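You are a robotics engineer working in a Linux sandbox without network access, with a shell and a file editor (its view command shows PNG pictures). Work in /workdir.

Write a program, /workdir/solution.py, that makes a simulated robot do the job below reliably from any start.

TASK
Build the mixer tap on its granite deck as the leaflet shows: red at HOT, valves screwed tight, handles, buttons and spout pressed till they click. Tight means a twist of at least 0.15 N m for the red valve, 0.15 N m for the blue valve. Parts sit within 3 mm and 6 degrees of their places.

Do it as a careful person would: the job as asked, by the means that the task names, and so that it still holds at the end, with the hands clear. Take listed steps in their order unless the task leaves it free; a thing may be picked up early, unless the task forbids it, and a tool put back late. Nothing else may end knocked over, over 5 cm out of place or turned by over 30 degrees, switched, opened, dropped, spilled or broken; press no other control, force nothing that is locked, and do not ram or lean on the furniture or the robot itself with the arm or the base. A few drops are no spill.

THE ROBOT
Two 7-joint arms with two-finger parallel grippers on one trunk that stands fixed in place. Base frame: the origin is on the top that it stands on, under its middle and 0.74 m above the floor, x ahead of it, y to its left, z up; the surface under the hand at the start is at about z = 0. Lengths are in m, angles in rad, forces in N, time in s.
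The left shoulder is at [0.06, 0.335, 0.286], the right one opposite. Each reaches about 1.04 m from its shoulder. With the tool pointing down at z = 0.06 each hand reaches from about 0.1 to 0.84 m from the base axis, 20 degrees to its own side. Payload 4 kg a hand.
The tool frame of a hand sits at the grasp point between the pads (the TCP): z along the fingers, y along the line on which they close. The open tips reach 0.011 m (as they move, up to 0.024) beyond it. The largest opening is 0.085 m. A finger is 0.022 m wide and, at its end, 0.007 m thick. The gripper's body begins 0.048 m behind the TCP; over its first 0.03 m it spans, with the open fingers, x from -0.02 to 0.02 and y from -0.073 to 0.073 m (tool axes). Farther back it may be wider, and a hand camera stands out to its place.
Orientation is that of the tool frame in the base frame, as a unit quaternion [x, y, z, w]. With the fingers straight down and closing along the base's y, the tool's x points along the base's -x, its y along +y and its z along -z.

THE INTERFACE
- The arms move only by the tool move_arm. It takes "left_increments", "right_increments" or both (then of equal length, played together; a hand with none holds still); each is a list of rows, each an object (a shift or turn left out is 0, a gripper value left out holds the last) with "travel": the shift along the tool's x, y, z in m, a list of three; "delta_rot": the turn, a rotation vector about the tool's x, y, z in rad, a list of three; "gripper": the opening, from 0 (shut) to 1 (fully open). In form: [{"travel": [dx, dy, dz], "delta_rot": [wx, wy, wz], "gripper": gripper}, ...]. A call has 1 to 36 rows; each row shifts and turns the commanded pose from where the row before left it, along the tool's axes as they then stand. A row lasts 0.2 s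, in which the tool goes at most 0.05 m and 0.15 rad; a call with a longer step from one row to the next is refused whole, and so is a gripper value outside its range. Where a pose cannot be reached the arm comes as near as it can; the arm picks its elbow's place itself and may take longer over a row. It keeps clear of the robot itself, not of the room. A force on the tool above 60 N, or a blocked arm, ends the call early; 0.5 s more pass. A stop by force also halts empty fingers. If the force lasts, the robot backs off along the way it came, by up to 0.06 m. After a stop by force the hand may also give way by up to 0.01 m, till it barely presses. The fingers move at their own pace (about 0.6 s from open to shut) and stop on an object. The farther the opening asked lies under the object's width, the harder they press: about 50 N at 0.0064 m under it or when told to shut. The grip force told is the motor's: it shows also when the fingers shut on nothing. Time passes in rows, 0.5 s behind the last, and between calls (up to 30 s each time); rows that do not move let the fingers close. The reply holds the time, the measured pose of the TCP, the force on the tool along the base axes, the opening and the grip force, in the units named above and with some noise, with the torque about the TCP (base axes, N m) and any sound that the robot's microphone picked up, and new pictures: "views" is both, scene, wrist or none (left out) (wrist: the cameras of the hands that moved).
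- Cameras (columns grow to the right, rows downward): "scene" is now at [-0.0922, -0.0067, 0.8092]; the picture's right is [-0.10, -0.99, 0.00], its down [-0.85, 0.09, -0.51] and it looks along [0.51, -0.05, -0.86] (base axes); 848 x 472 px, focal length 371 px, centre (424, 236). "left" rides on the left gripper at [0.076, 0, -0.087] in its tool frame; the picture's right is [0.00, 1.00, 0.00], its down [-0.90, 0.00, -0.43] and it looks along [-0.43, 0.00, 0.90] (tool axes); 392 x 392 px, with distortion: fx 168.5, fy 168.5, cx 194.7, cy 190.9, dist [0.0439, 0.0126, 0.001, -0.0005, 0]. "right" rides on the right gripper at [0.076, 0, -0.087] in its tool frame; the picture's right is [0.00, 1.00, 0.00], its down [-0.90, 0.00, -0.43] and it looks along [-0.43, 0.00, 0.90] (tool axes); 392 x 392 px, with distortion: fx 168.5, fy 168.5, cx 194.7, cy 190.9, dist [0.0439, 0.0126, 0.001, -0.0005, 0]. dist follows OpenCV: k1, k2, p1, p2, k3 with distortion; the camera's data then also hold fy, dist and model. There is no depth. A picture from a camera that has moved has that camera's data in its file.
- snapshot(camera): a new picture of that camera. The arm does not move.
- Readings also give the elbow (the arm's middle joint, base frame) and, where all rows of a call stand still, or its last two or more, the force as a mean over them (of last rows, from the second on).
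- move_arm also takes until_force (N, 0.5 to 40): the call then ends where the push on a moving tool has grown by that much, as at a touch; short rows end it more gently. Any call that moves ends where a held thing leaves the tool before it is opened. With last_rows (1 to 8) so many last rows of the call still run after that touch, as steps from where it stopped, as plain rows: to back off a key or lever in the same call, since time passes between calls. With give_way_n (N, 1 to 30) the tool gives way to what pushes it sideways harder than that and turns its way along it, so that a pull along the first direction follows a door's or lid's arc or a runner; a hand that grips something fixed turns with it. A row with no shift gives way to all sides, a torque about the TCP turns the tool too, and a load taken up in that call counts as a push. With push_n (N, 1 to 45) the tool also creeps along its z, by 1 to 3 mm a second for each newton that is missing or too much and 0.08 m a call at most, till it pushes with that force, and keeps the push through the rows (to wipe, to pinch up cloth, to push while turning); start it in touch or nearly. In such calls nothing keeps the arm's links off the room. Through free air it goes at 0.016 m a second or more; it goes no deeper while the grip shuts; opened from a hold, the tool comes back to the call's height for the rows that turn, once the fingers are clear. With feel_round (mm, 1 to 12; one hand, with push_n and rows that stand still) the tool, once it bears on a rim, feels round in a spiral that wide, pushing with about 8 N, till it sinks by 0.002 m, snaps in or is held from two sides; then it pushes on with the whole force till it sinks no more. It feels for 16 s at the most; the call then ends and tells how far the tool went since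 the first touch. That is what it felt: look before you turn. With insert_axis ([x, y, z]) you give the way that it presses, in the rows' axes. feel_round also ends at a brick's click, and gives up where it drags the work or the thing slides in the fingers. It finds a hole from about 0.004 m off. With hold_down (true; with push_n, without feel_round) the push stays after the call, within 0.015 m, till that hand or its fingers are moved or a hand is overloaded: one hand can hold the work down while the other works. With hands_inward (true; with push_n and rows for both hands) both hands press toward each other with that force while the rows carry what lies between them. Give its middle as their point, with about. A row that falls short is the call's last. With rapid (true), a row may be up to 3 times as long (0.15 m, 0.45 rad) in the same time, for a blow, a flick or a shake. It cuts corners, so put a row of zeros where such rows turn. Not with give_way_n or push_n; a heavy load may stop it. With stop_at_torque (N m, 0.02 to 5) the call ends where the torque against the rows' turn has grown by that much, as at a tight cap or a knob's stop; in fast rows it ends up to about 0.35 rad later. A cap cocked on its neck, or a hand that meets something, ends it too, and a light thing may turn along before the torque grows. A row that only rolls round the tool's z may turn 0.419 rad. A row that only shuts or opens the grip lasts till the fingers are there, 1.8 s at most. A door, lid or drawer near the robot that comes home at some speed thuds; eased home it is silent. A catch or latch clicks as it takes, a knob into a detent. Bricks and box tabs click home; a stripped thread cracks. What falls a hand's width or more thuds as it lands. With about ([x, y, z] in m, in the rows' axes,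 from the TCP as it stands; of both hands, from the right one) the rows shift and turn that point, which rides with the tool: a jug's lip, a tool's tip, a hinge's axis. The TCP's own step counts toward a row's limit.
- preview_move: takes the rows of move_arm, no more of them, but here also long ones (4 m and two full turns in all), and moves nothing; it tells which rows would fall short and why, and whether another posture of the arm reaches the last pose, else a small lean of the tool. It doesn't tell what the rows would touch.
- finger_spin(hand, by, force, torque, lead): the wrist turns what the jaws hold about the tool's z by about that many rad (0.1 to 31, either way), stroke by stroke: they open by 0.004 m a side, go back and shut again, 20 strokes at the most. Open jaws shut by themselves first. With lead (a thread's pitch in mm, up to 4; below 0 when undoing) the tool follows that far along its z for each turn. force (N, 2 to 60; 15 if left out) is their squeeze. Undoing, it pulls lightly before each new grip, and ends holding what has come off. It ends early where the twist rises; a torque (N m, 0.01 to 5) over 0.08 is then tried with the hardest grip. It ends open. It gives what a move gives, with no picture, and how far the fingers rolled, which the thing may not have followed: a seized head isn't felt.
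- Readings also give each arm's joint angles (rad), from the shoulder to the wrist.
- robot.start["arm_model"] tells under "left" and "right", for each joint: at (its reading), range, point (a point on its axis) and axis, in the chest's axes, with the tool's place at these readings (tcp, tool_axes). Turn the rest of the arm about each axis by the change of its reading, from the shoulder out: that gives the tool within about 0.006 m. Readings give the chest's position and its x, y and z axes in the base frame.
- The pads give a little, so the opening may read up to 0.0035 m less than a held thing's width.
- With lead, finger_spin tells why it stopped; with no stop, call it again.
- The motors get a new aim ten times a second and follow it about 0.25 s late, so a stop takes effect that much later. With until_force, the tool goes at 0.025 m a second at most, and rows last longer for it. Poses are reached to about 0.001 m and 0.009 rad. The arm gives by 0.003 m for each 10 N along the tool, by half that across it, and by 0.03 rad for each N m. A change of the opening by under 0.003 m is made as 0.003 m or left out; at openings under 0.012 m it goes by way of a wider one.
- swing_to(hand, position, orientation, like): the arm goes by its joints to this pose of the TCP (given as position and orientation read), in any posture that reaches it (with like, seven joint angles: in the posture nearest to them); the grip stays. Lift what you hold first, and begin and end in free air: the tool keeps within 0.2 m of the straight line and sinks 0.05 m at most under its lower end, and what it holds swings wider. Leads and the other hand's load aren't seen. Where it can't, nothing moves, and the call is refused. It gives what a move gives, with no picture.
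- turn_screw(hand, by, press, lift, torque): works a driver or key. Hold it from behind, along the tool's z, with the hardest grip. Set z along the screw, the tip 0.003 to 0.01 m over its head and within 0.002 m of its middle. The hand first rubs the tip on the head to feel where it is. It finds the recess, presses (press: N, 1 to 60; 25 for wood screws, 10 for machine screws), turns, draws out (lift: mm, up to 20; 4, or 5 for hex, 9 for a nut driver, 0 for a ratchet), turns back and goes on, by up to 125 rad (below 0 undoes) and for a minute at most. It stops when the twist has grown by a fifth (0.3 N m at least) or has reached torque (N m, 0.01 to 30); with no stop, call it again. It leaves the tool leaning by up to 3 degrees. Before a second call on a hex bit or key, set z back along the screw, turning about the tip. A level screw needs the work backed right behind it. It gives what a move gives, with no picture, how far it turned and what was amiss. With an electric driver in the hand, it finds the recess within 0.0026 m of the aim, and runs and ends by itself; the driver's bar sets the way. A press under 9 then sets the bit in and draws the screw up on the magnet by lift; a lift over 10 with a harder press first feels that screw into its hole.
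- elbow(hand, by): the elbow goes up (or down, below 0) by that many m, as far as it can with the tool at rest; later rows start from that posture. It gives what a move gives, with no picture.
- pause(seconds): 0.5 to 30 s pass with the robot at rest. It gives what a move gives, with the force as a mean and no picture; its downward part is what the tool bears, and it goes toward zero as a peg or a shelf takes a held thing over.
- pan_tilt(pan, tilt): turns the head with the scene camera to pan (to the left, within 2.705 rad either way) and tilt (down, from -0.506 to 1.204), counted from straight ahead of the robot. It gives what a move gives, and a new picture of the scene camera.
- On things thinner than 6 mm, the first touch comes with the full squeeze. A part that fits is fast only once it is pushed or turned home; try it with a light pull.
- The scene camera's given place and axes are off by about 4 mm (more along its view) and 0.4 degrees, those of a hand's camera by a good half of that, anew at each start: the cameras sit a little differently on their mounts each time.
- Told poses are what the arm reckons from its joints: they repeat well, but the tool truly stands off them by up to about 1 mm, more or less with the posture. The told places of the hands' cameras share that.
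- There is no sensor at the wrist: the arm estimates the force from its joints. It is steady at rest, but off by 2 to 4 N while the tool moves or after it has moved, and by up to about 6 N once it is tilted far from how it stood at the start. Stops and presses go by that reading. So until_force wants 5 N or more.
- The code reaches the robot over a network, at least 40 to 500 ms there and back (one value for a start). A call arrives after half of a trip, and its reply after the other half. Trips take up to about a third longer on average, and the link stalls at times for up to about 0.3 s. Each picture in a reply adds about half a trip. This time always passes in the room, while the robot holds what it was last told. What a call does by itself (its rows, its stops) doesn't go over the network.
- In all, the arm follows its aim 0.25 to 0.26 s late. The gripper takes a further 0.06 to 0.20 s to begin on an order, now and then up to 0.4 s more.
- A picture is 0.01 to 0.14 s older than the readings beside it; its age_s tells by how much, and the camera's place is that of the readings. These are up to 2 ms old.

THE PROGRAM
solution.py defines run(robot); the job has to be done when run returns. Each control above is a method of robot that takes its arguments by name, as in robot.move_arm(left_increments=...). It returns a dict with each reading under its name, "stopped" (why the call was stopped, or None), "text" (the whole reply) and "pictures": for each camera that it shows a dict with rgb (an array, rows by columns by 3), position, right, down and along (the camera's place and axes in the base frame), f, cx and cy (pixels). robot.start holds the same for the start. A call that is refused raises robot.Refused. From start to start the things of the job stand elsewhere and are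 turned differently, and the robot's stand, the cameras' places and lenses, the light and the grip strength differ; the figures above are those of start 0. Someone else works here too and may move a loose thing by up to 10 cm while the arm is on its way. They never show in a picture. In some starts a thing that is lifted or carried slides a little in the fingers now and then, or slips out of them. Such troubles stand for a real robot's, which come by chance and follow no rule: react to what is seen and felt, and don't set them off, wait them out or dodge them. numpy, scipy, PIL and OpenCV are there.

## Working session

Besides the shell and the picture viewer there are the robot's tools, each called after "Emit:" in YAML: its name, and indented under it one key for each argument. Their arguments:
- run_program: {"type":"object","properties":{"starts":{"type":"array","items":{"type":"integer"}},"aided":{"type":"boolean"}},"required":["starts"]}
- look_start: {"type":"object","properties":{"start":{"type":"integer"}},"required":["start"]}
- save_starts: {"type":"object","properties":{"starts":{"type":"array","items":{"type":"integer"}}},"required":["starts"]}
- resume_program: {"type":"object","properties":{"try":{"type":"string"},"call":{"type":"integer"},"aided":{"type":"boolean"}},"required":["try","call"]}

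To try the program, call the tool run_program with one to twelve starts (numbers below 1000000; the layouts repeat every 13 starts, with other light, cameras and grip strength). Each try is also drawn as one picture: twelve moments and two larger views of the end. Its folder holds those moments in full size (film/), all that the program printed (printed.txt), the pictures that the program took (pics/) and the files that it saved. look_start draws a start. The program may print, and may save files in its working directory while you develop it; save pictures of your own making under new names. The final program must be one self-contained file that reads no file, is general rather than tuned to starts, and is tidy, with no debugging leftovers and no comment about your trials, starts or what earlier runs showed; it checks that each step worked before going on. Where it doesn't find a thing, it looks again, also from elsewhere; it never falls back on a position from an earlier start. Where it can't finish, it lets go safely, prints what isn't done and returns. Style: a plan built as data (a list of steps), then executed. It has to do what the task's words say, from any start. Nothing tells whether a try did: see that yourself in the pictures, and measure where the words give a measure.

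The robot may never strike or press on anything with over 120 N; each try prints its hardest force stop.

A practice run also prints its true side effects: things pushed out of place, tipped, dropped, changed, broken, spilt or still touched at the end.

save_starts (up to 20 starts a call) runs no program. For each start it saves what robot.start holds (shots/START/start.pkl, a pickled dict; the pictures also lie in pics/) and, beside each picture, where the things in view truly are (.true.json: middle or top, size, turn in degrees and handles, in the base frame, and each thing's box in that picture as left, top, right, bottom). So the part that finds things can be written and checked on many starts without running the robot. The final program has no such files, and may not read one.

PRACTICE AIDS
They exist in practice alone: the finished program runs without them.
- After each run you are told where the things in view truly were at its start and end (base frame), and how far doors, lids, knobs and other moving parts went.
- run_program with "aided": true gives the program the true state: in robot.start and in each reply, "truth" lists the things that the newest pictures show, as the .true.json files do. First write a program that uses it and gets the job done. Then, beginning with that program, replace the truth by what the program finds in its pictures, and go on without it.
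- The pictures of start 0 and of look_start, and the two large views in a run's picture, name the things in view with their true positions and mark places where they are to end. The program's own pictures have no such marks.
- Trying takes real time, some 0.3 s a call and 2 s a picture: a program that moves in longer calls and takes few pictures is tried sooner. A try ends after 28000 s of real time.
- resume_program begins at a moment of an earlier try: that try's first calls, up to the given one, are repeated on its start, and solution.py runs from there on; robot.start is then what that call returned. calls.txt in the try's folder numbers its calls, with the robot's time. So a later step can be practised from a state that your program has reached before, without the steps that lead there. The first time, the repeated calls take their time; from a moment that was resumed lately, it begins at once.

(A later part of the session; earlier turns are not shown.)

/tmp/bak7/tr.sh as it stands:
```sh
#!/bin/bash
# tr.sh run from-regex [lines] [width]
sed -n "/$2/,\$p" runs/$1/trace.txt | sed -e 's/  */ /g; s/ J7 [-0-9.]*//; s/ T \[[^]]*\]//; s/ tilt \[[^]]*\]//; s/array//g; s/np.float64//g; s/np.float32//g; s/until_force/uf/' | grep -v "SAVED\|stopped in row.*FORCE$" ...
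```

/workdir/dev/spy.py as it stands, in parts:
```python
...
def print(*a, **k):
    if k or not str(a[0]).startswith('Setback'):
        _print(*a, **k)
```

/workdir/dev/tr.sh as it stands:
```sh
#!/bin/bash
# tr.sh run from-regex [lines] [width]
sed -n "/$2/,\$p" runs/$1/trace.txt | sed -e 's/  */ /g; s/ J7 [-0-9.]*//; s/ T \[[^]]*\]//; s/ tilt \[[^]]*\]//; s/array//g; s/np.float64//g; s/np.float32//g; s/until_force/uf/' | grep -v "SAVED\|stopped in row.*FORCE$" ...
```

```bash
cd /workdir; cat dev/c4_job.py | sed -n 470,940p
```

```text
        note("A", show(inverse(part.frame) @ fit.frame), round(fit.support, 2))
        plain = kind.plain * (0.6 if part.refound else 1)
        if fit.support < plain:
            return False
        part.frame = fit.frame
        hover = shifted(part.frame @ grasp, (kind.height - kind.tips + HOVER) * UP)
        self.approach(hover, part, kind.width + ROOMY, still=1, views="wrist")
        views.append(hand.view().whole())
        last = fit_edges(views[-1:], part.frame, kind.edges, np.minimum(spread, 0.002))
        fit = fit_edges(views, part.frame, kind.edges, np.minimum(spread, (0.002,) * 3 + (0.02,) * 3))
        note("B", show(inverse(part.frame) @ last.frame), round(last.support, 2), "AB", show(inverse(part.frame) @ fit.frame), round(fit.support, 2))
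        part.frame = fit.frame
        return last.support > plain

    # ---- Choosing how to carry a part

    def misgiving(self, tool):
        return 3 * sum(norm(tool - tried) < 0.4 for tried in self.thwarted)

    def transfers(self, part, step):
        """Ways to take a part to its place: their cost, the hand, the tool's pose on the part, the part's new frame."""
        kind = part.kind
        others, round_socket = self.columns(but=part), self.around(step, but=part)
        outline = hand_outline(kind.width + ROOMY)
        shifts = PLATE_GRIPS if kind is PLATE else (0,)
        for hand, yaw, lean, along in itertools.product(self.hands, kind.grip_yaws, GRIP_LEANS, shifts):
            grasp = leaning((0, along, kind.tips + 0.011 * abs(lean)), yaw, lean, kind.width)
            taking = hand.strain(part.frame @ grasp, outline, others, kind.height - kind.tips + HOVER)
            if taking == np.inf:
                continue
            turns = np.linspace(0, 2 * np.pi, kind.symmetry or 12, endpoint=False)
            placing, turn = min((hand.strain(step.frame(self.deck, step.seat, turn) @ grasp, outline, round_socket,
                                             step.entry - step.seat + HOVER) + 0.4 * np.cos(turn + yaw) ** 2, turn)
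                                for turn in turns)
            cost = taking + placing + 4 * abs(lean) + 200 * abs(along) + self.misgiving(part.frame @ grasp)
            yield cost, hand, grasp, step.frame(self.deck, step.seat, turn)

    def landings(self, kind, landed, spots):
        """Costs and frames for setting down a part that is turned like `landed`. The spout needs its socket."""
        yaws = np.arange(12) * np.pi / 6
        if kind is SPOUT and tilt_of(landed) < 0.3:
            return [(0, LAST_STEP.frame(self.deck, LAST_STEP.seat, yaw)) for yaw in yaws]
        size = max(np.hypot(x, y) + radius for x, y, _, radius in Part(kind, landed).columns)
        return [(60 * max(size + 0.025 - room, 0), upright(spot, yaw) @ landed) for spot, room in spots for yaw in yaws]

    def regrips(self, part, spots):
        """Ways to set a fallen part down upright, or else in the open, in the form of `transfers`."""
        kind, others = part.kind, self.columns(but=part)
        waist = BODIES[kind].waist * UP
        floor = max(BODIES[kind].lowest(part.frame), MAT_TOP * on_mat(carry(part.frame, waist), self.mats, 0.008))

        def strain(hand, tool, width):
            return hand.strain(tool, hand_outline(width + SNUG), others, 0.05)

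        picks = [(cost + strain(hand, part.frame @ grasp, span(kind, grasp)) + self.misgiving(part.frame @ grasp),
                  hand, grasp, landed) for cost, grasp, landed in fallen_grips(part, floor) for hand in self.hands]
        for cost, hand, grasp, landed in cheapest(picks, 24):
            for cramped, frame in self.landings(kind, landed, spots):
                total = cost + cramped + strain(hand, frame @ grasp, span(kind, grasp))
                if total < np.inf and tilt_of(frame) > 0.3:
                    yaw = top_heading(frame) if frame[2, 2] > -0.9 else yaw_of(frame @ grasp)
                    next_grips = [leaning(carry(frame, waist), yaw + turn, lean, kind.width)
                                  for turn, lean in ((0, 0.9), (np.pi, -0.75))]
                    total += 2 * min(strain(hand, tool, kind.width) for tool in next_grips)
                yield total + 6 * norm(frame[:3, 3] - part.middle), hand, grasp, frame

    def choose(self, part, ways):
        """The best of the ways to carry a part that the arm can follow."""
        ways = [(cost + 0.4 * (hand is not self.hand) + 1.0 * (not hand.calibrated), hand, grasp, frame)
                for cost, hand, grasp, frame in ways]
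        columns = self.columns(but=part)
        for _, hand, grasp, frame in cheapest(ways, 40):
            self.use(hand)
            taken, load = part.frame @ grasp, Load(part, inverse(grasp), span(part.kind, grasp))
            there = self.route(taken, columns, FULL_WIDTH)
            if hand.can_follow(there + hand.route(frame @ grasp, load.outline, columns, taken, low=True)):
                note("plan", hand.side, "cost", round(_, 2), "lean", round(taken[2, 0], 2), round((frame @ grasp)[2, 0], 2), "to tilt", round(np.degrees(tilt_of(frame))), mm(frame[:3, 3]), "room", mm(clearance(taken, hand_outline(part.kind.width + ROOMY), columns)))
                return grasp, frame
        raise Setback(f"no hand can carry the {part.kind.name}")

    # ---- Handling

    def holds(self):
        return abs(self.hand.width - self.load.width) < 0.003

    def close_on(self, part, grasp):
        hand, goal = self.hand, part.frame @ grasp
        self.lose(part, part.frame)
        if hand.steer(shifted(goal, 0.004 * UP), step=0.005, until_force=10):
            hand.steer(goal)
        elif (hand.tool - goal)[2, 3] > 0.006:
            self.give_up_on(goal)
        held = inverse(hand.tool) @ part.frame
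        hand.grip(0)
        self.load = Load(part, shifted(held, (0, -carry(held, grasp[:3, 3])[1], 0)), hand.width)
        if not (-0.0045 < hand.width - part.kind.width < 0.0028 if self.ready(part) else hand.width > 0.005):
            self.thwarted.append(goal)
            self.let_go()
            raise Setback("the fingers did not close on it as they should")

    def take(self, part, grasp):
        self.close_on(part, grasp)
        if part.refound and part.columns[:, 2].max() < self.deck[2, 3]:
            self.draw_out(part)
        self.hand.rise(0.03)
        if not self.holds():
            raise Setback("it slipped in the fingers")

    def draw_out(self, part):
        """Draw a part sideways till none of it is under the deck, where it would catch as it is lifted."""
        points = np.vstack([part.kind.marks.points, (0, 0, 0)]) if part.kind is SPOUT else part.kind.feet[:, :3]
        points = carry(inverse(self.deck) @ part.frame, points)[:, :2]
        half = np.add(DECK_HALF, part.kind.bulk[0][3] + 0.008)
        if (abs(points) < half).all(1).any():
            abreast = [points[abs(points[:, 1 - axis]) < half[1 - axis], axis] for axis in (0, 1)]
            ways = [(half[axis] - (sign * abreast[axis]).min()) * sign * self.deck[:3, axis]
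                    for axis in (0, 1) for sign in (-1, 1)]
            lifted = shifted(self.hand.aim, 0.008 * UP)
            self.hand.move(lifted, shifted(lifted, min(ways, key=norm) + 0.004 * UP), step=0.005, until_force=15)

    def let_go(self, rise=0.05):
        hand, kind, held = self.hand, self.load.part.kind, self.load.held
        self.lose(self.load.part, hand.tool @ held)
        self.load = None
        hand.grip(max(hand.width, kind.width) + ROOMY)
        if kind is SPOUT:
            hand.move(hand.aim @ pose((0, 0, -0.08 * (abs(held[1, 1]) < 0.7))), step=0.015)
            hand.grip(FULL_WIDTH)
        hand.rise(max(kind.height - kind.tips + HOVER + 0.01, rise), still=1, views="wrist")

    def set_down(self, frame):
        """Stand the held part at a frame, by touch. Where it then rests is left to be seen."""
        hand, tool = self.hand, frame @ inverse(self.load.held)
        if hand.width > 0.003:
            with suppress(Setback):
                self.approach(shifted(tool, 0.03 * UP))
        if hand.width > 0.003:
            hand.steer(shifted(tool, -0.003 * UP), step=0.004, until_force=5)
        self.let_go()

    def put_back(self):
        self.set_down(self.load.part.frame)

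    def turn_up(self, part, spare=SNUG):
        """Bring a fallen part a step nearer to standing in the open."""
        self.lose(part, part.frame)
        robot = [np.zeros(3)] + [hand.shoulder for hand in self.hands]
        spots = [(spot, room) for spot, room in bare_spots(self.head_view(), self.mats)
                 if norm((robot - spot)[:, :2], axis=1).min() > 0.25]
        ways = list(self.regrips(part, spots))
        if part.kind in (SLEEVE, BUSH):  # their two ends are alike
            flip = pose(part.kind.height * UP, (np.pi, 0, 0))
            ways += [(cost, hand, flip @ grasp, frame @ flip)
                     for cost, hand, grasp, frame in self.regrips(Part(part.kind, part.frame @ flip), spots)]
        grasp, frame = self.choose(part, ways)
        self.approach(shifted(part.frame @ grasp, 0.05 * UP), width=span(part.kind, grasp) + spare)
        self.take(part, grasp)
        if part.kind is not SPOUT or tilt_of(frame) > 0.3:
            return self.set_down(frame)
        turn = yaw_of(inverse(self.deck) @ frame)
        if not self.insert(LAST_STEP, turn):
            raise Setback("it slipped out of the fingers")
        self.let_go()
        self.loose.append(Part(SPOUT, LAST_STEP.frame(self.deck, LAST_STEP.seat + LAST_STEP.proud, turn) @ SPOUT_LEAN))

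    def next_part(self, kind):
        """A part of a kind that is ready to be taken. All missing parts are found first, as they may be in the way."""
        for _ in range(6):
            for missing in sorted(self.missing(), key=lambda kind: -kind.height):
                self.recover(missing)
            part = max((part for part in self.loose if part.kind is kind),
                       key=lambda part: (not self.ready(part), carry(inverse(self.deck), part.middle)[0]))
            if self.ready(part):
                return part
            self.turn_up(part)
        raise Setback("it does not stay upright")

    def fetch(self, step):
        """Take a part for a step in hand. Tells how it is to be turned in its place."""
        part = self.next_part(step.kind)
        if step.kind is SPOUT:
            for hand in self.hands:
                if not hand.calibrated:
                    self.use(hand)
        grasp, frame = self.choose(part, self.transfers(part, step))
        turn = yaw_of(inverse(self.deck) @ frame)
        if not self.inspect(part, grasp):
            self.lose(part, part.frame)
            self.mistaken.append(part.middle)
            raise Setback("it is not where it was")
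        note("truth", truth_note(self, step.kind, part.frame))
        self.take(part, grasp)
        return turn

    # ---- Fitting

    def height(self):
        """That of the held part's foot over the granite."""
        return (self.hand.tool @ self.load.held)[2, 3] - self.deck[2, 3]

    def other_hand(self):
        return next(hand for hand in self.hands if hand is not self.hand)

    def watch_spigot(self, step):
        """Show the spout to the other hand's camera, which sees how it hangs in the fingers."""
        hand, other, load = self.hand, self.other_hand(), self.load
        shown = hand.in_reach(step.frame(self.deck, 0.16) @ inverse(load.held))
        self.approach(shown)
        for lean, aside in itertools.product((1.25, 1.05, 0.85), (0.45, 0.3, 0.15, 0.6, 0)):
            yaw = other.sign * (np.pi / 2 - aside)
            watching = self.deck @ tool_down(0.13 * heading(yaw) + 0.115 * UP, yaw) @ pose(turn=(0, lean, 0))
            way = [other.in_reach(shifted(watching @ pose((0, 0, -0.05)), 0.1 * UP)), watching]
            if other.reaches(watching) and other.can_follow(way):
                break
        else:
            note("no watch")
            return
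        view = other.look(*way, width=FULL_WIDTH)
        other.move(way[0])
        other.park()
        deck, frame = register(view, self.deck, self.speckle), hand.tool @ load.held
        foot = find_spigot(view if deck is None else view.moved(self.deck @ inverse(deck)), frame)
        note("watch", lean, aside, None if deck is None else show(inverse(self.deck) @ deck), None if foot is None else mm(carry(inverse(frame), foot)), truth_note(self, SPOUT, frame))
        if foot is not None:
            load.held = swung(load.held, carry(inverse(frame), foot) * (1, 0, 1))

    def hover(self, step, turn):
        """Bring the held part over its place, with the deck in sight. Tells whether it is still held."""
        hand, confirmed = self.hand, False
        for _ in range(4):
            self.approach(self.holding_at(step, step.entry + HOVER, turn), still=1, views="wrist")
            if not self.holds():
                return False
            moved = 0 if confirmed else self.sight_deck(hand.view())
            if moved is None:
                self.seek_deck()
                confirmed = True
            elif moved < 0.004:
                return True
        raise Setback("the deck is not where it is looked for")

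    def holding_at(self, step, height, turn):
        return step.frame(self.deck, height, turn) @ inverse(self.load.held)

    def lower(self, step, turn):
        """Lower the held part on its place until it touches. Tells whether it has gone in."""
        self.hand.steer(self.holding_at(step, step.entry + 0.002, turn), step=0.005)
        self.hand.steer(self.holding_at(step, step.entry + 0.001, turn))
        if step.kind is not PLATE or self.jiggle(step, turn):
            self.hand.steer(self.holding_at(step, step.seat - 0.004, turn), step=0.004, until_force=6)
        note("foot", mm(self.height()))
        return self.height() < step.caught

    def jiggle(self, step, turn):
        """Twist the plate to and fro as it comes down on the outer sockets. Tells whether it got that far."""
        self.hand.steer(self.holding_at(step, OUTER_RIM + 0.003, turn), step=0.004, until_force=6)
        if self.height() > OUTER_RIM + 0.008:
            return False
        off = self.hand.aim[:3, 3] - self.hand.tool[:3, 3]
        way = [shifted(self.holding_at(step, OUTER_RIM + 0.002 - 0.0002 * row, turn + 0.02 * np.sin(row * np.pi / 3)),
                       off + 0.0005 * heading(0.45 * row)) for row in range(1, 37)]
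        return self.hand.move(*way)

    def feel_in(self, step, turn):
        """Feel for the way in. The plate and the spout would swing in the fingers if they rubbed, so they dab."""
        if step.kind not in (PLATE, SPOUT):
            self.hand.push(10, 3, feel_round=5)
            note("felt", mm(self.height()))
            return self.height() < step.caught
        held = self.load.held
        if step.kind is PLATE:
            guesses = [held @ pose(slip) for slip in SLIPS]
        else:
            guesses = [swung(held, (x, y, z) if abs(held[1, 1]) > 0.7 else (y, x, z)) for x, y, z in SWAYS]
        for guess in guesses:
            self.load.held = guess
            if self.lower(step, turn):
                note("felt", mm((inverse(held) @ guess)[:3, 3]))
                return True
        self.load.held = held
        return False

    def insert(self, step, turn):
        """Bring the held part into its place. Tells whether it stayed in the fingers on the way."""
        for _ in range(3):
            if step.kind is SPOUT and self.ready(self.load.part) and self.hover(step, turn):
                self.watch_spigot(step)
            if not self.hover(step, turn):
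                return False
            if self.lower(step, turn) or self.feel_in(step, turn):
                return self.holds()
            self.hand.rise(step.entry + HOVER - self.height())
        raise Setback("it does not go into its place")

    def press(self, step, force, along=0.0):
        """Press on a part in its place with the fingertips. Tells how far over its seat it then stands."""
        hand, kind = self.hand, step.kind
        opening, level = kind.shoulder
        turn = self.facing
        lean = -0.5 * np.cos(turn) if kind is SPOUT else 0

        def tips_at(height):
            tips = carry(step.frame(self.deck, height + level + 0.01 * abs(lean)), (0, along, 0))
            return leaning(tips, yaw_of(self.deck) + turn, lean, opening)

        near = tips_at(step.caught + 0.004 + 0.15 * abs(along))
        back = near @ pose((0, 0, -max(kind.height - level, step.entry - step.caught - level, 0) - HOVER))
        self.approach(back, width=opening + 0.03 * (kind is SPOUT))
        hand.move(near, step=0.005, until_force=12)
        hand.grip(opening)
        hand.steer(tips_at(step.seat - 0.004), step=0.003, until_force=6)
        note("touched", mm((hand.tool - tips_at(0))[2, 3]))
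        hand.bear(force)
        proud = (hand.tool - tips_at(step.seat))[2, 3]
        note("pressed", mm(proud))
        hand.move(near, width=opening + 0.03 * (kind is SPOUT))
        hand.move(back, step=0.015)
        self.proud = proud if proud > -0.0055 or "snap" in hand.heard else None
        if self.proud is None:
            raise Setback("it is not in its place")
        return proud

    def seen_in_place(self, step):
        view = self.hand.view()
        self.sight_deck(view)
        spread = (0.0005, 0.0005, 0.002, 0, 0, 0.05 if step.kind.marks else 0)
        fit = fit_edges([view.whole()], step.frame(self.deck, step.seat + step.proud), step.kind.edges, spread)
        note("seen", round(fit.support, 2))
        return fit.support > 0.22

    def place(self, step):
        """Bring a part to its place and leave it there."""
        turn = self.fetch(step)
        hand, hand.heard = self.hand, ""
        arrived = self.insert(step, turn)
        self.facing = yaw_of(hand.tool) - yaw_of(self.deck)
        if not arrived:
            fell = hand.width < 0.003
            self.put_back()
            if fell and self.seen_in_place(step):
                return self.press(step, 8)
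            raise Setback("it slipped out of the fingers")
        for force in step.forces:
            if self.height() < step.seat - 0.008:
                raise Setback("it meets nothing where its seat should be")
            if "snap" not in hand.heard:
                hand.bear(force)
        proud = self.height() - step.seat
        note("proud", mm(proud))
        self.let_go(0)
        self.proud = proud
        if not self.seen_in_place(step) or step.finish in ("lay", "bed"):
            self.press(step, 8)

    def lay(self, step):
        for force in (14, 20, 26):
            if self.proud > 0.002:
                self.press(step, force)
        if self.proud > 0.002:
            raise Setback("it does not lie down")

    def bed(self, step):
        """See that the plate lies right down at both ends. Where it has wedged aslant, level it and lower it anew."""
        if self.proud < 0.002:
            return
        hot, cold = (self.press(step, 12, SOCKETS[end]) for end in ("hot", "cold"))
        self.proud = max(hot, cold)
        if self.proud < 0.002:
            return
        slope = (cold - hot) / (2 * SOCKETS["cold"])
        part = Part(PLATE, step.frame(self.deck, (hot + cold) / 2) @ pose(turn=(slope, 0, 0)))
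        grasp, _ = self.choose(part, self.transfers(part, step))
        self.approach(shifted(part.frame @ grasp, 0.05 * UP), width=PLATE.width + ROOMY)
        self.close_on(part, grasp)
        self.hand.steer(self.holding_at(step, self.proud, 0), step=0.002, until_force=20)
        if self.jiggle(step, 0):
            self.hand.steer(self.holding_at(step, -0.004, 0), step=0.004, until_force=6)
        self.facing = yaw_of(self.hand.tool) - yaw_of(self.deck)
        self.let_go(0)
        if self.press(step, 8) > 0.002:
            raise Setback("it does not lie down")

    def click(self, step):
        for force in (34, 40, 50):
            if "snap" not in self.hand.heard:
                self.press(step, force)
        if "snap" not in self.hand.heard:
            raise Setback("it does not click")

    def screw(self, step):
        kind = step.kind
        opening, above = kind.width + ROOMY, kind.height - kind.tips + HOVER

        def stroke_start(hand, turned):
            height = max(step.seat + step.proud - THREAD_PITCH * turned / (2 * np.pi), step.seat)
            tcp = step.frame(self.deck, height + kind.tips + tip_depth(kind.width))[:3, 3]
            return tool_down(tcp, hand.bearing(tcp) + STROKE / 2)

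        self.use(min(self.hands, key=lambda hand: (not hand.reaches(stroke_start(hand, 0)), hand is not self.hand)))
        hand, turned = self.hand, 0.0
        over = hand.in_reach(shifted(stroke_start(hand, 0), above * UP))
        self.approach(over, width=opening)
        for _ in range(12):
            start = stroke_start(hand, turned)
            hand.move(*self.route(start, self.around(step)), step=0.015)
            hand.steer(start)
            reply = hand.control("finger_spin", by=STROKE, force=15, torque=TIGHT, lead=THREAD_PITCH * 1000)
            turned += reply["fingers rolled"]
            hand.grip(opening)
            if reply["stopped"]:
                break
        note("turned", round(turned, 1))
        hand.rise(above)
        self.facing = hand.bearing(hand.tool[:3, 3]) - yaw_of(self.deck)
        if "torque" not in (reply["stopped"] or ""):
            self.press(step, 8)
            raise Setback("it does not come tight")
        if turned * THREAD_PITCH / (2 * np.pi) < step.proud - 0.001 and self.press(step, 8) > 0.002:
            raise Setback("it is tight before it is home")

    # ---- Seeing it through

    def persist(self, aim, action, *arguments):
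        """Try an action until it works, each time with empty hands."""
        for _ in range(TRIES):
            try:
                if self.load:
                    self.put_back()
                return action(*arguments)
            except (Setback, self.robot.Refused, *NOTHING_SEEN) as setback:
                note("SETBACK", setback if isinstance(setback, Setback) else "Error " + traceback.format_exc())
                print(f"Setback at {aim}: {setback}.")
        raise Stuck(f"{aim}, after {TRIES} tries")

    def fit(self, step):
        """Place a part and finish it. One that has lodged over its place in an earlier try is taken off again first."""
        if self.proud is not None and step.kind not in (PLATE, SPOUT) and self.press(step, 8) > step.proud + 0.0025:
            self.turn_up(Part(step.kind, step.frame(self.deck, step.seat + self.proud)), 2 * ROOMY)
            self.proud = None
        if self.proud is None:
            self.place(step)
        getattr(self, step.finish)(step)

    def carry_out(self, step):
        self.mistaken, self.thwarted, self.proud = [], [], None
        self.persist(step, self.fit, step)
        self.done.append(step)

    def withdraw(self):
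        with suppress(Stuck):
            self.persist("taking the hands away", self.use, None)


def run(robot):
    job = Job(robot)
    try:
        job.persist("finding the deck and the parts", job.prepare)
        for step in PLAN:
            job.carry_out(step)
        print("The tap is built.")
    except Stuck as trouble:
        print(f"Stopped at {trouble}.")
        print("Not done:", ", ".join(str(step) for step in PLAN if step not in job.done))
    finally:
        job.withdraw()
```

```bash
cd /workdir; dev/tr.sh 045_start113 "===== .*sleeve.*cold" 50 200; echo; dev/tr.sh 045_start115 "=====" 40 200
```

```text
===== sleeve (cold)
plan right cost 0.21 lean 0.0 0.0 to tilt 0 [397.5 -69.5 123.8] room 19.0
361 796.1 R 19 [85.0] [312.5 69.3 109.4] yaw -105.4 F [-1.0, -1.0, -1.5] w 0.0853 0.0 pic83 
A [-1.1 0.3 0. ] r[-0. 0. 0.] 0.97
362 798.1 R 4 [31.0] [297.9 133.8 60.9] yaw -105.0 F [-1.5, 1.5, 0.8] w 0.0307 0.1 pic84 
B [-0.1 0.3 0. ] r[-0. 0. 0.] 0.93 AB [-0.1 0.1 -0.1] r[-0. 0. 0.] 0.91
truth TRUE [0.1 0.1 0.1] yaw 0 tilt 0
363 799.5 R 4 {'uf': 10} [297.1 134.1 41.6] yaw -105.0 F [-0.5, -0.4, 0.0] w 0.0307 0.1 
364 800.4 R 1 [296.9 133.1 36.7] yaw -105.0 F [-1.5, -1.1, 0.8] w 0.0307 0.2 
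365 801.6 R 1 [0.0] [297. 133.2 37. ] yaw -105.0 F [-1.3, -1.1, 1.1] w 0.0145 49.6 
366 802.6 R 2 [296.8 133.7 67.3] yaw -105.0 F [-0.8, 0.1, 0.8] w 0.0145 49.6 
367 806.1 R 12 [21.0] [397.3 -70.3 182.5] yaw -82.5 F [-1.9, -0.9, 0.1] w 0.0212 0.0 
368 807.1 R 1 [0.0] [397.3 -70.2 182.5] yaw -82.5 F [-1.9, -0.7, 0.0] w 0.0 37.6 
dropped 10
369 807.9 R 1 [397.3 -70.2 182.5] yaw -82.5 F [-2.0, -0.7, 0.1] w 0.0 38.0 pic85 
370 809.2 R 1 [31.0] [397.3 -70.2 182.4] yaw -82.5 F [-1.8, -0.8, 0.1] w 0.0307 0.1 
371 810.8 R 5 [397.1 -69.7 232.8] yaw -82.5 F [-0.1, -0.7, -1.0] w 0.0307 0.0 pic86 
deck [-0.6 -0.2 -0.1] r[-0. 0. -1.]
seen 0.44
372 812.3 R 1 [11.0] [396.4 -69.8 191.9] yaw -82.5 F [-0.9, -0.7, 0.0] w 0.0107 0.0 
373 813.3 R 2 {'uf': 12} [396.5 -70. 182. ] yaw -82.5 F [-0.1, -0.8, -0.6] w 0.0107 0.0 
374 814.2 R 1 [11.0] [396.6 -69.9 182.4] yaw -82.5 F [-0.3, -0.8, -0.6] w 0.0107 0.0 
375 816.4 R 8 {'uf': 6} [397.6 -69.9 163. ] yaw -82.5 F [-1.4, -1.7, 2.9] w 0.0113 1.0 
touched 47.8
376 817.7 R 5 {'uf': 8} [397.8 -69.8 163.1] yaw -82.5 F [-0.9, -1.4, 1.9] w 0.0107 0.4 
pressed -2.1
377 818.6 R 1 [11.0] [397. -70.2 182.1] yaw -82.8 F [0.7, 0.5, 1.0] w 0.0107 0.0 
378 819.5 R 1 [397.6 -69.6 192.1] yaw -82.8 F [-1.2, -1.3, -0.1] w 0.0107 0.1 
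===== cross handle (hot)
plan right cost 0.24 lean 0.0 0.0 to tilt 0 [ 506.5 -212.9 123.8] room 17.1
381 821.9 R 7 [85.0] [309. -28.3 108.9] yaw -89.7 F [-1.0, 0.8, 2.1] w 0.0847 0.0 pic87 
A [-0.3 -0.4 -0. ] r[-0. -0. 3.6] 0.62
382 823.2 R 3 [52.5] [279.8 31.9 75.8] yaw -89.8 F [-1.8, 0.6, 0.9] w 0.0528 0.1 pic88 
B [0.1 0.6 0. ] r[ 0. -0. -0.] 0.59 AB [-0. 0.2 -0.3] r[-0. -0. -6.8] 0.56
truth TRUE [-0.1 0.6 0.6] yaw 0 tilt 0
383 825.1 R 6 {'uf': 10} [279.6 31.6 49.1] yaw -90.2 F [-0.7, -0.6, 1.1] w 0.0528 0.0 
384 826.0 R 1 [279.8 31.4 45. ] yaw -90.2 F [-1.1, -0.2, 1.7] w 0.0528 0.0 
385 827.2 R 1 [0.0] [279.8 31.3 45. ] yaw -90.2 F [-1.2, -0.3, 2.3] w 0.0365 49.8 
386 828.2 R 2 [279.9 32. 75. ] yaw -90.3 F [-1.4, -0.6, -1.0] w 0.0365 49.8 
387 832.7 R 19 [ 506. -212.4 191.1] yaw 172.5 F [-1.1, 0.2, -1.8] w 0.0365 49.7 pic89 
deck [ 0.3 0. -0.6] r[0. 0. 2.8]
388 833.9 R 2 [ 507. -212.8 183.1] yaw 172.5 F [-2.2, 0.7, 0.0] w 0.0365 50.1 
389 834.8 R 1 [ 507.2 -212.6 182.5] yaw 172.5 F [-0.3, -0.3, -0.4] w 0.0365 49.8 
390 837.1 R 7 {'uf': 6} [ 506.7 -212.6 160.4] yaw 172.4 F [-1.4, -0.2, -0.4] w 0.0365 50.1 
foot 50.3
391 839.6 R 12 {'uf': 26} [ 506.8 -212.3 160.3] yaw 172.5 F [-1.3, -0.9, 0.1] w 0.0365 49.7 
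proud 0.2
392 840.6 R 1 [52.5] [ 505.8 -212.4 160.3] yaw 172.4 F [-1.1, 0.2, -1.3] w 0.0525 0.1 
393 842.0 R 4 [ 505.9 -212.3 201.6] yaw 172.4 F [-1.7, 0.3, -0.1] w 0.0525 0.0 pic90 
deck [ 0.2 0.2 -0.4] r[ 0. 0. -1.4]

===== cover plate (middle)
plan right cost 0.26 lean 0.0 0.0 to tilt 0 [ 484.9 -127.5 72.9] room 16.0
40 81.9 R 13 [85.0] [ 670.9 -467.7 117.9] yaw -136.4 F [0.4, -1.4, -0.2] w 0.0851 0.1 pic17 
A [-0.1 -0.4 -0. ] r[ 0. -0. -5.1] 0.83
41 83.2 R 3 [72.0] [ 694.1 -404.8 58.1] yaw -136.5 F [-0.4, -1.0, 0.6] w 0.072 0.1 pic18 
B [-0.3 0.1 0.2] r[ 0. -0. 0.2] 0.67 AB [-0.1 0. 0.3] r[ 0. -0. 1.9] 0.78
truth TRUE [ 1.2 1.4 -0.3] yaw 0 tilt 0
42 84.6 R 4 {'uf': 10} [ 693.1 -405.3 42.5] yaw -136.5 F [2.0, 0.4, 0.8] w 0.072 0.2 
43 85.4 R 1 [ 694.1 -405.3 39.4] yaw -136.5 F [1.3, 0.5, 0.0] w 0.072 0.1 
44 86.9 R 1 [0.0] [ 694.4 -405.2 39.7] yaw -136.4 F [0.0, 0.0, 3.6] w 0.056 43.6 
45 87.8 R 2 [ 694.4 -404.4 68.5] yaw -136.5 F [1.5, -1.6, -2.9] w 0.056 43.4 
46 90.2 R 9 [62.0] [ 589.7 -265.7 139.3] yaw 172.7 F [0.2, -1.1, -0.5] w 0.0624 0.1 
47 91.6 R 1 [0.0] [ 589.7 -265.5 139.6] yaw 172.8 F [3.3, -2.1, -1.0] w 0.0 32.2 
dropped 6
48 92.4 R 1 [ 589.7 -265.5 139.6] yaw 172.8 F [3.3, -2.1, -1.0] w 0.0 31.8 pic19 
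49 93.8 R 1 [72.0] [ 589.7 -265.5 139.5] yaw 172.8 F [3.3, -2.1, -1.0] w 0.072 0.1 
50 95.3 R 5 [ 589.9 -265.7 189.7] yaw 172.8 F [-0.3, -1.0, 0.0] w 0.072 0.0 pic20 
deck [-0.5 0. 0.1] r[0. 0. 4.2]
seen 0.17
SETBACK it slipped out of the fingers
52 99.9 R 19 [85.0] [ 689.5 -246.8 220.3] yaw -52.0 F [1.8, -1.0, -1.0] w 0.0851 0.0 pic21 
54 101.7 R 5 [85.0] [ 644.7 -369.8 221.2] yaw -52.1 F [0.7, 0.4, -0.2] w 0.0851 0.1 pic22 
56 103.1 R 4 [85.0] [ 556.2 -337.5 220.1] yaw -52.2 F [0.8, -0.1, 1.5] w 0.0851 0.0 pic23 
slanted [0.8 0.8 0.8 0.8 0.8 0.8 0.8 0.8]
SETBACK no hand can carry the cover plate
SETBACK no hand can carry the cover plate
SETBACK no hand can carry the cover plate
SETBACK no hand can carry the cover plate
SETBACK no hand can carry the cover plate
SETBACK no hand can carry the cover plate
SETBACK no hand can carry the cover plate
SETBACK no hand can carry the cover plate
SETBACK no hand can carry the cover plate
SETBACK no hand can carry the cover plate
SETBACK no hand can carry the cover plate
SETBACK no hand can carry the cover plate
SETBACK no hand can carry the cover plate
Traceback (most recent call last):
 File "solution.py", line 2337, in run
 job.carry_out(step)
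```

```bash
cd /workdir; sed -n 1,130p dev/c2_parts.py; cat dev/c3_hand.py | sed -n 60,228p
```

```text
# ----------------------------------------------------------------------------------------------
# The parts. A part's frame lies in the middle of its foot, with z up.
# ----------------------------------------------------------------------------------------------

MAT_TOP = 0.009
LEVEL_WITHIN = 0.1  # the tilt up to which a part counts as standing
ARCH_RADIUS = 0.045
TUBE_RADIUS = 0.0105
SPOUT_LEAN = pose(turn=(0, 0.05, 0))  # its weight tips it so far in its stand
SPOUT_SPREAD = (0.008, 0.008, 0.001, 0.003, 0.005, 0.1)
SPIGOT = Tube(np.outer(np.linspace(0.003, 0.012, 16), UP), 0.0087, -BRASS)


@dataclass(eq=False)
class Kind:
    name: str
    bulk: list  # upright columns that contain it: x, y, top, radius
    stored: float  # height of its foot over the bench as it is laid out
    rings: list  # edges that look the same however it is turned
    width: float  # between the fingers
    tips: float  # height of the fingertips over its foot
    shoulder: tuple  # where the fingertips can press on it: their opening, and the height over its foot
    marks: Edge = None  # the edge that tells how it is turned
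    symmetry: int = 0  # in how many turns it looks the same; 0 for a round part
    grip_yaws: tuple = tuple(np.radians(np.arange(0, 360, 30)))  # the hand's headings on it
    tint: np.ndarray = None
    plain: float = 0.46  # the share of its edges that a close view shows at the least

    @property
    def edges(self):
        return self.rings + ([self.marks] if self.marks else [])

    @property
    def height(self):
        return max(column[2] for column in self.bulk)

    @property
    def feet(self):
        return np.multiply(self.bulk, (1, 1, 0, 1))

    @property
    def middle(self):
        return np.array([np.mean(self.bulk, 0)[0], 0, self.height / 2])


@dataclass(eq=False)
class Part:
    kind: Kind
    frame: np.ndarray
    score: float = 0.0
    refound: bool = False

    @property
    def middle(self):
        return carry(self.frame, self.kind.middle)

    @property
    def columns(self):
        columns = carry_columns(self.frame, self.kind.bulk)
        if tilt_of(self.frame) > LEVEL_WITHIN:
            columns = np.vstack([carry_columns(self.frame, self.kind.feet), columns])
            columns[:, 2] += columns[:, 3] * np.sin(tilt_of(self.frame))
        return columns


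def carry_columns(frame, columns):
    columns = np.array(columns)
    return np.column_stack([carry(frame, columns[:, :3]), columns[:, 3]])


def ring(name, height, radius, top_radii, width, tips):
    rims = [circle(size, height) for size in top_radii]
    return Kind(name, [(0, 0, height, radius)], MAT_TOP, rims, width, tips, (2 * top_radii[0] + 0.003, height))


def valve(name, tint):
    return Kind(name, [(0, 0, 0.028, 0.0142), (0, 0, 0.056, 0.004)], 0.012, [circle(0.0107, 0.028, -tint)],
                0.0265, 0.015, (0.012, 0.028), grip_yaws=tuple(np.radians(np.arange(30, 360, 60))), tint=tint)


def button(name, tint):
    rim = circle(0.0105, 0.014, -tint - GREY)
    return Kind(name, [(0, 0, 0.016, 0.011)], 0.0108, [rim], 0.022, 0.0085, (0, 0.0155), tint=tint, plain=0.3)


def plate():
    hole = circle(0.015, 0.01, y=SOCKETS["cold"])
    return Kind("cover plate", [(0, y, 0.01, 0.03) for y in np.linspace(-0.1, 0.1, 9)], 0.017, [circle(0.0131, 0.01)],
                0.056, 0.001, (0.034, 0.01), repeated(hole.points, hole.across, 2), 2, (np.pi / 2, -np.pi / 2))


def handle():
    across = heading(np.linspace(-2.2, 2.2, 13))
    knobs = repeated(across * 0.0055 + (0.0238, 0, 0.028), across, 4)
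    return Kind("cross handle", [(0, 0, 0.0335, 0.029)], MAT_TOP, [circle(0.006, 0.033), circle(0.0133, 0.033)],
                0.0365, 0.012, (0.013, 0.033), knobs, 4, tuple(np.radians([45, 135, 225, 315])), plain=0.38)


def spout():
    """Its x runs from the stem to the outlet."""
    bend = np.linspace(0, np.pi, 36)
    arch = np.stack([ARCH_RADIUS * (1 - np.cos(bend)), 0 * bend, 0.104 + ARCH_RADIUS * np.sin(bend)], 1)
    line = np.vstack([np.outer(np.arange(0.042, 0.103, 0.004), UP), arch])
    bulk = [(x, 0, z + TUBE_RADIUS, TUBE_RADIUS) for x, _, z in arch[::4]] + [(0, 0, 0.032, 0.02)]
    return Kind("spout", bulk, 0.012, [], 2 * TUBE_RADIUS, 0.095, (0.024, 0.029), Tube(line, TUBE_RADIUS), 1,
                (0, np.pi), plain=0.33)


PLATE, HANDLE, SPOUT = plate(), handle(), spout()
RED_VALVE, BLUE_VALVE = valve("red valve", RED), valve("blue valve", BLUE)
RED_BUTTON, BLUE_BUTTON = button("red button", RED), button("blue button", BLUE)
ROSETTE = ring("rosette", 0.01, 0.026, (0.0153, 0.0235), 0.052, 0.0015)
SHROUD = ring("shroud", 0.03, 0.0205, (0.0045, 0.0145), 0.041, 0.002)
SLEEVE = ring("sleeve", 0.016, 0.0075, (0.004, 0.0075), 0.015, 0.003)
COLLAR = ring("collar", 0.03, 0.021, (0.0132, 0.0197), 0.041, 0.012)
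BUSH = ring("bush", 0.01, 0.0185, (0.0134, 0.018), 0.0368, 0.0015)


def hue(views, frame, kind):
    """How much redder than blue (or the other way round, as its kind asks) the top of a coloured part is."""
    points = carry(frame, kind.rings[0].points * (0.7, 0.7, 1))[None]
    colours = np.vstack([colour[seen] for colour, seen in (view.whole().sample(points) for view in views)])
    warm = np.sum(colours[:, 0] - colours[:, 2]) / max(np.sum(colours) / 3, 1)
    return warm * np.sign(kind.tint[0])


def ring_guesses(views, area, half, kind):
    for point, score in peaks(*ring_scores(views, area, half, kind.rings), 6):
    return start @ pose(change[:3, 3] * share, turn_of(change) * share)


def rows_along(way, step, turn=0.14):
    rows = []
    for start, goal in zip(way, way[1:]):
        change = inverse(start) @ goal
        shift, spin = change[:3, 3], turn_of(change)
        count = int(np.ceil(max(norm(shift) / step, norm(spin) / turn) - 1e-4))
        rows += [{"travel": (shift @ pose(turn=spin * i / count)[:3, :3] / count).tolist(),
                  "delta_rot": (spin / count).tolist()} for i in range(count)]
    return rows


class Hand:
    """An arm: its last readings, the pose that it was last sent to (`aim`) and its camera."""

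    def __init__(self, robot, side):
        self.robot, self.side = robot, side
        self.sign = 1 if side == "left" else -1
        self.shoulder = np.add(robot.start["chest position"], robot.start["arm_model"][side]["point"][1])
        self.heard = ""
        self.read(robot.start)
        self.aim = self.tool
        self.mount = inverse(self.tool) @ camera_frame(robot.start["pictures"][side])
        self.calibrated = False

    def read(self, reply):
        turn = Rotation.from_quat(reply[f"{self.side}_orientation"]).as_rotvec()
        self.tool = pose(reply[f"{self.side}_position"], turn)
        self.width = reply[f"{self.side}_grip_width"]
        self.heard += str(reply.get("heard", ""))
        self.reply = reply

    def control(self, name, **arguments):
        """Run one of the robot's own controls, after which the aim is wherever the tool stands."""
        self.read(getattr(self.robot, name)(hand=self.side, **arguments))
        self.aim = self.tool
        return self.reply

    def play(self, rows, views="none", **options):
        """Run rows. Tells whether they ran to their end."""
        while rows:
            batch, rows = rows[:36], rows[36:]
            self.read(self.robot.move_arm(**{f"{self.side}_increments": batch},
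                                          views="none" if rows else views, **options))
            if self.reply["stopped"]:
                break
        off = inverse(self.aim) @ self.tool
        self.aim = between(self.aim, self.tool, 0.3 if norm(turn_of(off)) < 0.03 else 1)
        if self.reply["stopped"] or norm(off[:3, 3]) > 0.003:
            self.aim[:3, 3] = self.tool[:3, 3]
        return not self.reply["stopped"]

    def move(self, *goals, width=None, step=0.045, still=0, **options):
        rows = rows_along([self.aim, *goals], step)
        rows += [STILL] * (still if rows else max(still, 1))
        if width is not None:
            rows[0] = {**rows[0], "gripper": float(np.clip(width / FULL_WIDTH, 0, 1))}
        self.aim = (self.aim, *goals)[-1]
        return self.play(rows, **options)

    def grip(self, width, **options):
        return self.play([{"gripper": float(np.clip(width / FULL_WIDTH, 0, 1))}], **options)

    def steer(self, goal, **options):
        """Go a short way to `goal`, making up for how far the tool stands off its aim."""
        return self.move(shifted(goal, self.aim[:3, 3] - self.tool[:3, 3]), **options)

    def rise(self, by, **options):
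        return self.move(shifted(self.aim, by * UP), step=0.015, **options)

    def push(self, force, rows=15, **options):
        """Press straight down with a force."""
        return self.play([STILL] * rows, push_n=force, insert_axis=(-self.tool[2, :3]).tolist(), **options)

    def bear(self, force):
        """Go down on what the hand touches until it pushes back with a force. Fast rows press on past the stop."""
        step = 0.002 + 0.0003 * max(force - HARDEST_STOP, 0)
        goal = shifted(self.aim, -(force / ARM_STIFFNESS + 0.004) * UP)
        return self.move(goal, step=step, until_force=min(force, HARDEST_STOP))

    def view(self):
        if self.side not in self.reply["pictures"]:
            self.move(views="wrist")
        return View(self.reply["pictures"][self.side], self.tool @ self.mount, self.tool)

    def look(self, *goals, **options):
        self.move(*goals, still=1, views="wrist", **options)
        return self.view()

    def bearing(self, point):
        x, y, _ = self.shoulder - point
        return np.arctan2(y, x)

    def roll(self, tool):
        """How far the hand is rolled from looking at its own shoulder."""
        return wrap(yaw_of(tool) - self.bearing(carry(tool, (0, 0, -TOOL_LENGTH))))

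    def present_roll(self):
        by_joint = -self.sign * self.reply[f"{self.side}_joint angles"][6]
        return by_joint + wrap(self.roll(self.aim) - by_joint)

    def reaches(self, tool):
        return REACH[0] <= norm(carry(tool, (0, 0, -TOOL_LENGTH)) - self.shoulder) <= REACH[1]

    def manages(self, tool):
        return self.reaches(tool) and abs(self.roll(tool)) < ROLL_RANGE

    def strain(self, tool, outline, columns, lift):
        """How awkward it is to come down by `lift` to a pose; infinite where the arm can't."""
        if not (self.manages(tool) and self.manages(shifted(tool, lift * UP))):
            return np.inf
        room = clearance(tool, outline, columns)
        if room < -0.01:
            return np.inf
        return 0.1 * self.roll(tool) ** 2 + 80 * max(0.008 - room, 0) + 400 * max(-room, 0) + 15 * (room < -0.003)

    def in_reach(self, tool):
        """The pose, leant to or from the shoulder as far as the arm needs to reach it."""
        axis = unit(np.cross(UP, self.shoulder - tool[:3, 3]))
        leant = (pose(tool[:3, 3], lean * axis) @ shifted(tool, -tool[:3, 3]) for lean in LEANS)
        return next(filter(self.reaches, leant), tool)

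    def at_least(self, tool, height):
        return self.in_reach(raised_to(tool, max(tool[2, 3], height)))

    def clear_height(self, start, goal, outline, columns):
        """How high the tool has to be to pass from one pose to another."""
        shares = np.linspace(0, 1, 3 * len(rows_along([start, goal], 0.045, 0.3)) + 1)
        for height in np.arange(0.05, 0.45, 0.01):
            ends = self.at_least(start, height), self.at_least(goal, height)
            if all(clearance(between(*ends, share), outline, columns) > 0.011 for share in shares):
                break
        return height

    def route(self, goal, outline, columns, start=None, low=False):
        """Up, across just clear of the columns and down to `goal`, rolling the way that the wrist allows.

        A low route climbs only where it has to, so that what it carries has not far to fall.
        """
        rolls = self.present_roll() if start is None else self.roll(start), self.roll(goal)
        start = self.aim if start is None else start
        way, columns = [start, goal], np.vstack([columns, RACKS])
        if abs(rolls[1] - rolls[0]) > 1 or norm((goal - start)[:3, 3]) > 0.1:
            middle = (start[:3, 3] + goal[:3, 3]) / 2
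            way.insert(1, tool_down(middle, self.bearing(middle) + np.mean(rolls)))
            if low:
                stations = [between(a, b, share) for a, b in zip(way, way[1:]) for share in (0.25, 0.5, 0.75, 1)]
                way[1:-1] = [raised_to(station, min(start[2, 3], goal[2, 3])) for station in stations[:-1]]
        legs = [self.clear_height(a, b, outline, columns) for a, b in zip(way, way[1:])]
        ahead, behind = np.maximum.accumulate(legs[::-1])[::-1], np.maximum.accumulate(legs)
        legs = np.minimum(ahead, behind) if low else np.maximum(ahead, behind)
        heights = np.maximum(np.append(legs, 0), np.append(0, legs))
        return [self.at_least(point, height) for point, height in zip(way, heights)] + [goal]

    def can_follow(self, way):
        rows = rows_along([self.aim, *way], 2.0, 3.0) or [STILL]
        try:
            return "fall short" not in self.robot.preview_move(**{f"{self.side}_increments": rows})["text"]
        except self.robot.Refused:
            return False

    def park(self):
        rest = tool_down((0.42, 0.54 * self.sign, 0.40), self.sign * (np.pi / 2 + 0.5))
        self.move(self.at_least(self.aim, 0.38))
        self.control("swing_to", position=rest[:3, 3].tolist(),
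                     orientation=Rotation.from_matrix(rest[:3, :3]).as_quat().tolist(), like=PARK_POSTURE)
        self.aim = rest
```

```bash
cd /workdir; cat > dev/t_pr.py <<'E'
import glob,re,collections,numpy as np
D=collections.defaultdict(list)
for f in sorted(glob.glob('runs/0[34]*/trace.txt')):
    step=None;seen=None;fell=False
    for l in open(f):
        if l.startswith('====='): step=l[6:].split(' (')[0].strip(); seen=None; fell=False
        if l.startswith('dropped') or 'held thing left' in l: fell=True
        m=re.match(r'seen (\S+)',l)
        if m: seen=float(m[1])
        m=re.match(r'pressed (\S+)',l)
        if m: D[step].append((float(m[1]),seen,fell,f.split('/')[1]))
for k,v in D.items():
    a=np.array([x[0] for x in v if not x[2]])
    print(k,len(v), np.percentile(a,[0,2,10,50,90,98,100]).round(1) if len(a) else None)
    print('   fell:',[(x[0],x[1],x[3][:3]+x[3][9:]) for x in v if x[2] and (x[0]<-0.8 or x[0]>1.5)][:24])
E
python3 dev/t_pr.py
```

```text
red button 2 [-0.6 -0.6 -0.6 -0.5 -0.4 -0.4 -0.4]
   fell: []
cover plate 49 [-2.8 -2.4 -1.6 -1.1 -0.5 -0.2  0.1]
   fell: [(-11.3, 0.25, '03153'), (-10.6, 0.23, '03154'), (-10.8, 0.27, '03155'), (-10.8, 0.4, '03159'), (-1.0, 0.44, '03267'), (-1.0, 0.44, '03267'), (-11.5, 0.42, '03270'), (-6.3, 0.31, '03479'), (-1.1, 0.45, '03480'), (-11.0, 0.45, '03485'), (-1.0, 0.42, '03485'), (-10.8, 0.35, '03579'), (-1.1, 0.37, '03988'), (-10.0, 0.31, '03992'), (-11.4, 0.42, '03993'), (-1.2, 0.42, '03993'), (-10.3, 0.27, '045108'), (-11.3, 0.42, '045109'), (-1.1, 0.47, '045109'), (-11.2, 0.26, '045114'), (-1.2, 0.52, '045114')]
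cross handle 59 [-1.7 -1.6 -1.4 -0.8 -0.   0.6  0.6]
   fell: [(-14.0, 0.34, '03265'), (-14.2, 0.38, '03272'), (-20.1, 0.38, '03272'), (-19.1, 0.38, '03272'), (-18.3, 0.38, '03272'), (-18.7, 0.38, '03272'), (-19.1, 0.38, '03272'), (-18.6, 0.38, '03272'), (-18.8, 0.38, '03272'), (-18.9, 0.38, '03272'), (-18.5, 0.38, '03272'), (-19.0, 0.38, '03272'), (-18.9, 0.38, '03272'), (-18.5, 0.38, '03272'), (-19.1, 0.38, '03272'), (-18.9, 0.38, '03272'), (-18.5, 0.38, '03272'), (-18.8, 0.38, '03272'), (-19.1, 0.38, '03272'), (-18.5, 0.38, '03272'), (-18.9, 0.38, '03272'), (-19.0, 0.38, '03272'), (-18.5, 0.38, '03272'), (-18.9, 0.38, '03272')]
shroud 164 [-2.  -1.9 -1.7 -1.2 -0.6 -0.   0.1]
   fell: [(-6.5, 0.43, '03266'), (-0.9, 0.53, '03266'), (-1.5, 0.7, '03481'), (-7.5, 0.45, '03483'), (-1.9, 0.71, '03483'), (-2.2, 0.61, '03483'), (-1.8, 0.73, '03486'), (-1.1, 0.58, '03990'), (22.2, 0.35, '03990'), (22.1, 0.35, '03990'), (22.1, 0.35, '03990'), (21.8, 0.35, '03990'), (22.0, 0.35, '03990'), (22.1, 0.35, '03990'), (22.1, 0.35, '03990'), (22.1, 0.35, '03990'), (22.0, 0.35, '03990'), (22.1, 0.35, '03990'), (21.8, 0.35, '03990'), (22.0, 0.35, '03990'), (22.2, 0.35, '03990'), (21.9, 0.35, '03990'), (21.9, 0.35, '03990'), (21.9, 0.35, '03990')]
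sleeve 59 [-2.2 -2.2 -1.8 -1.3 -0.9 -0.3 -0.1]
   fell: [(-1.5, 0.65, '03480'), (-1.6, 0.52, '03486'), (-1.3, 0.62, '03994'), (-13.9, 0.46, '045108'), (-1.4, 0.47, '045110'), (-2.1, 0.44, '045113')]
spout 7 [-12.8 -12.8 -12.8 -12.8 -12.8 -12.8 -12.8]
   fell: [(-12.2, 0.28, '03157'), (-10.8, 0.41, '03262'), (-11.7, 0.33, '03480'), (-11.8, 0.38, '03680'), (-11.0, 0.23, '03782'), (-11.8, 0.27, '03880')]
rosette 63 [-2.9 -2.7 -1.7 -1.2 -0.6 -0.   0.1]
   fell: [(-1.6, 0.45, '03262'), (-11.1, 0.46, '03485'), (-0.9, 0.51, '03485'), (-1.2, 0.54, '03486'), (-1.1, 0.64, '03990'), (-11.6, 0.24, '045109'), (-1.4, 0.46, '045109'), (-1.1, 0.54, '045110'), (-11.1, 0.4, '045114'), (-1.3, 0.47, '045114')]
collar 30 [-2.7 -2.2 -1.5 -1.2 -0.7 -0.3 -0.1]
   fell: [(-14.1, 0.25, '03480'), (-1.4, 0.39, '03480'), (-13.5, 0.26, '03485'), (-14.4, 0.35, '03485'), (-1.0, 0.45, '03485'), (-1.3, 0.46, '03991'), (-13.0, 0.31, '03993'), (-1.1, 0.42, '03993'), (-1.8, 0.4, '045113')]
bush 26 [-3.1 -2.9 -2.1 -1.7 -1.  -0.8 -0.8]
   fell: [(-11.3, 0.3, '03264'), (-1.5, 0.54, '03266'), (-1.8, 0.51, '03480'), (-1.6, 0.47, '03486'), (-1.5, 0.61, '045109'), (-1.7, 0.66, '045110')]
blue button 5 None
   fell: [(-10.8, 0.27, '03268'), (-10.1, 0.42, '03482'), (-10.3, 0.25, '03485'), (-10.3, 0.4, '03782'), (-9.3, 0.25, '03995')]
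None 1 [-1.4 -1.4 -1.4 -1.4 -1.4 -1.4 -1.4]
   fell: []
```

```bash
cd /workdir; cat dev/where.py; python3 dev/where.py 045_start113 "sleeve" | tail -30; cat dev/show.py; ls runs/045_start113
```

```text
import pickle,sys,numpy as np
L=pickle.load(open(f'runs/{sys.argv[1]}/log.pkl','rb'))
prev=None
for i,l in enumerate(L):
    ts=[t for t in l['read'].get('truth') or [] if sys.argv[2] in t['name']]
    s=[(t['centre'],t['tilt']) for t in ts]
    if s and (prev is None or len(s)!=len(prev) or np.abs(np.array([a for a,_ in s])-np.array([a for a,_ in prev])).max()>0.003):
        print(i,l['n'],l['cam'],s); prev=s
print(len(L),[ (t['centre'],t['yaw']) for t in L[0]['read']['truth'] if 'deck' in t['name']])
0 5 scene [([0.339, 0.177, 0.017], 0), ([0.297, 0.134, 0.017], 0)]
81 346 right [([0.506, -0.213, 0.163], 0), ([0.297, 0.134, 0.017], 0)]
82 351 right [([0.507, -0.212, 0.131], 0), ([0.297, 0.134, 0.017], 0)]
85 369 right [([0.507, -0.212, 0.131], 0), ([0.393, -0.06, 0.131], 0)]
102 436 right [([0.507, -0.212, 0.131], 0), ([0.34, -0.014, 0.007], 90)]
144 598 left [([0.34, -0.014, 0.007], 90)]
147 [([0.452, -0.141, 0.062], 128.0)]
import sys,pickle,cv2,numpy as np
# show.py log.pkl out idx,idx.. [x0,y0,x1,y1] scale cols gamma
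L=pickle.load(open(sys.argv[1],'rb'))
idx=[int(i) for i in sys.argv[3].split(',')] if sys.argv[3]!='all' else range(len(L))
x0,y0,x1,y1=[int(i) for i in sys.argv[4].split(',')]
k=float(sys.argv[5]); cols=int(sys.argv[6]); gam=float(sys.argv[7]) if len(sys.argv)>7 else 0.8
ims=[]
for i in idx:
    im=L[i]['pic']['rgb'][y0:y1,x0:x1,::-1]
    im=(255*(im/255.)**gam).astype(np.uint8)
    im=cv2.resize(im,None,fx=k,fy=k,interpolation=cv2.INTER_CUBIC)
    cv2.putText(im,f"{i} {L[i]['tag']}",(5,18),0,0.55,(0,255,255),1)
    ims.append(im)
while len(ims)%cols: ims.append(ims[0]*0)
cv2.imwrite(sys.argv[2],np.vstack([np.hstack(ims[i:i+cols]) for i in range(0,len(ims),cols)]))
calls.txt
film
film.png
log.pkl
pics
printed.txt
solution.py
trace.txt
```

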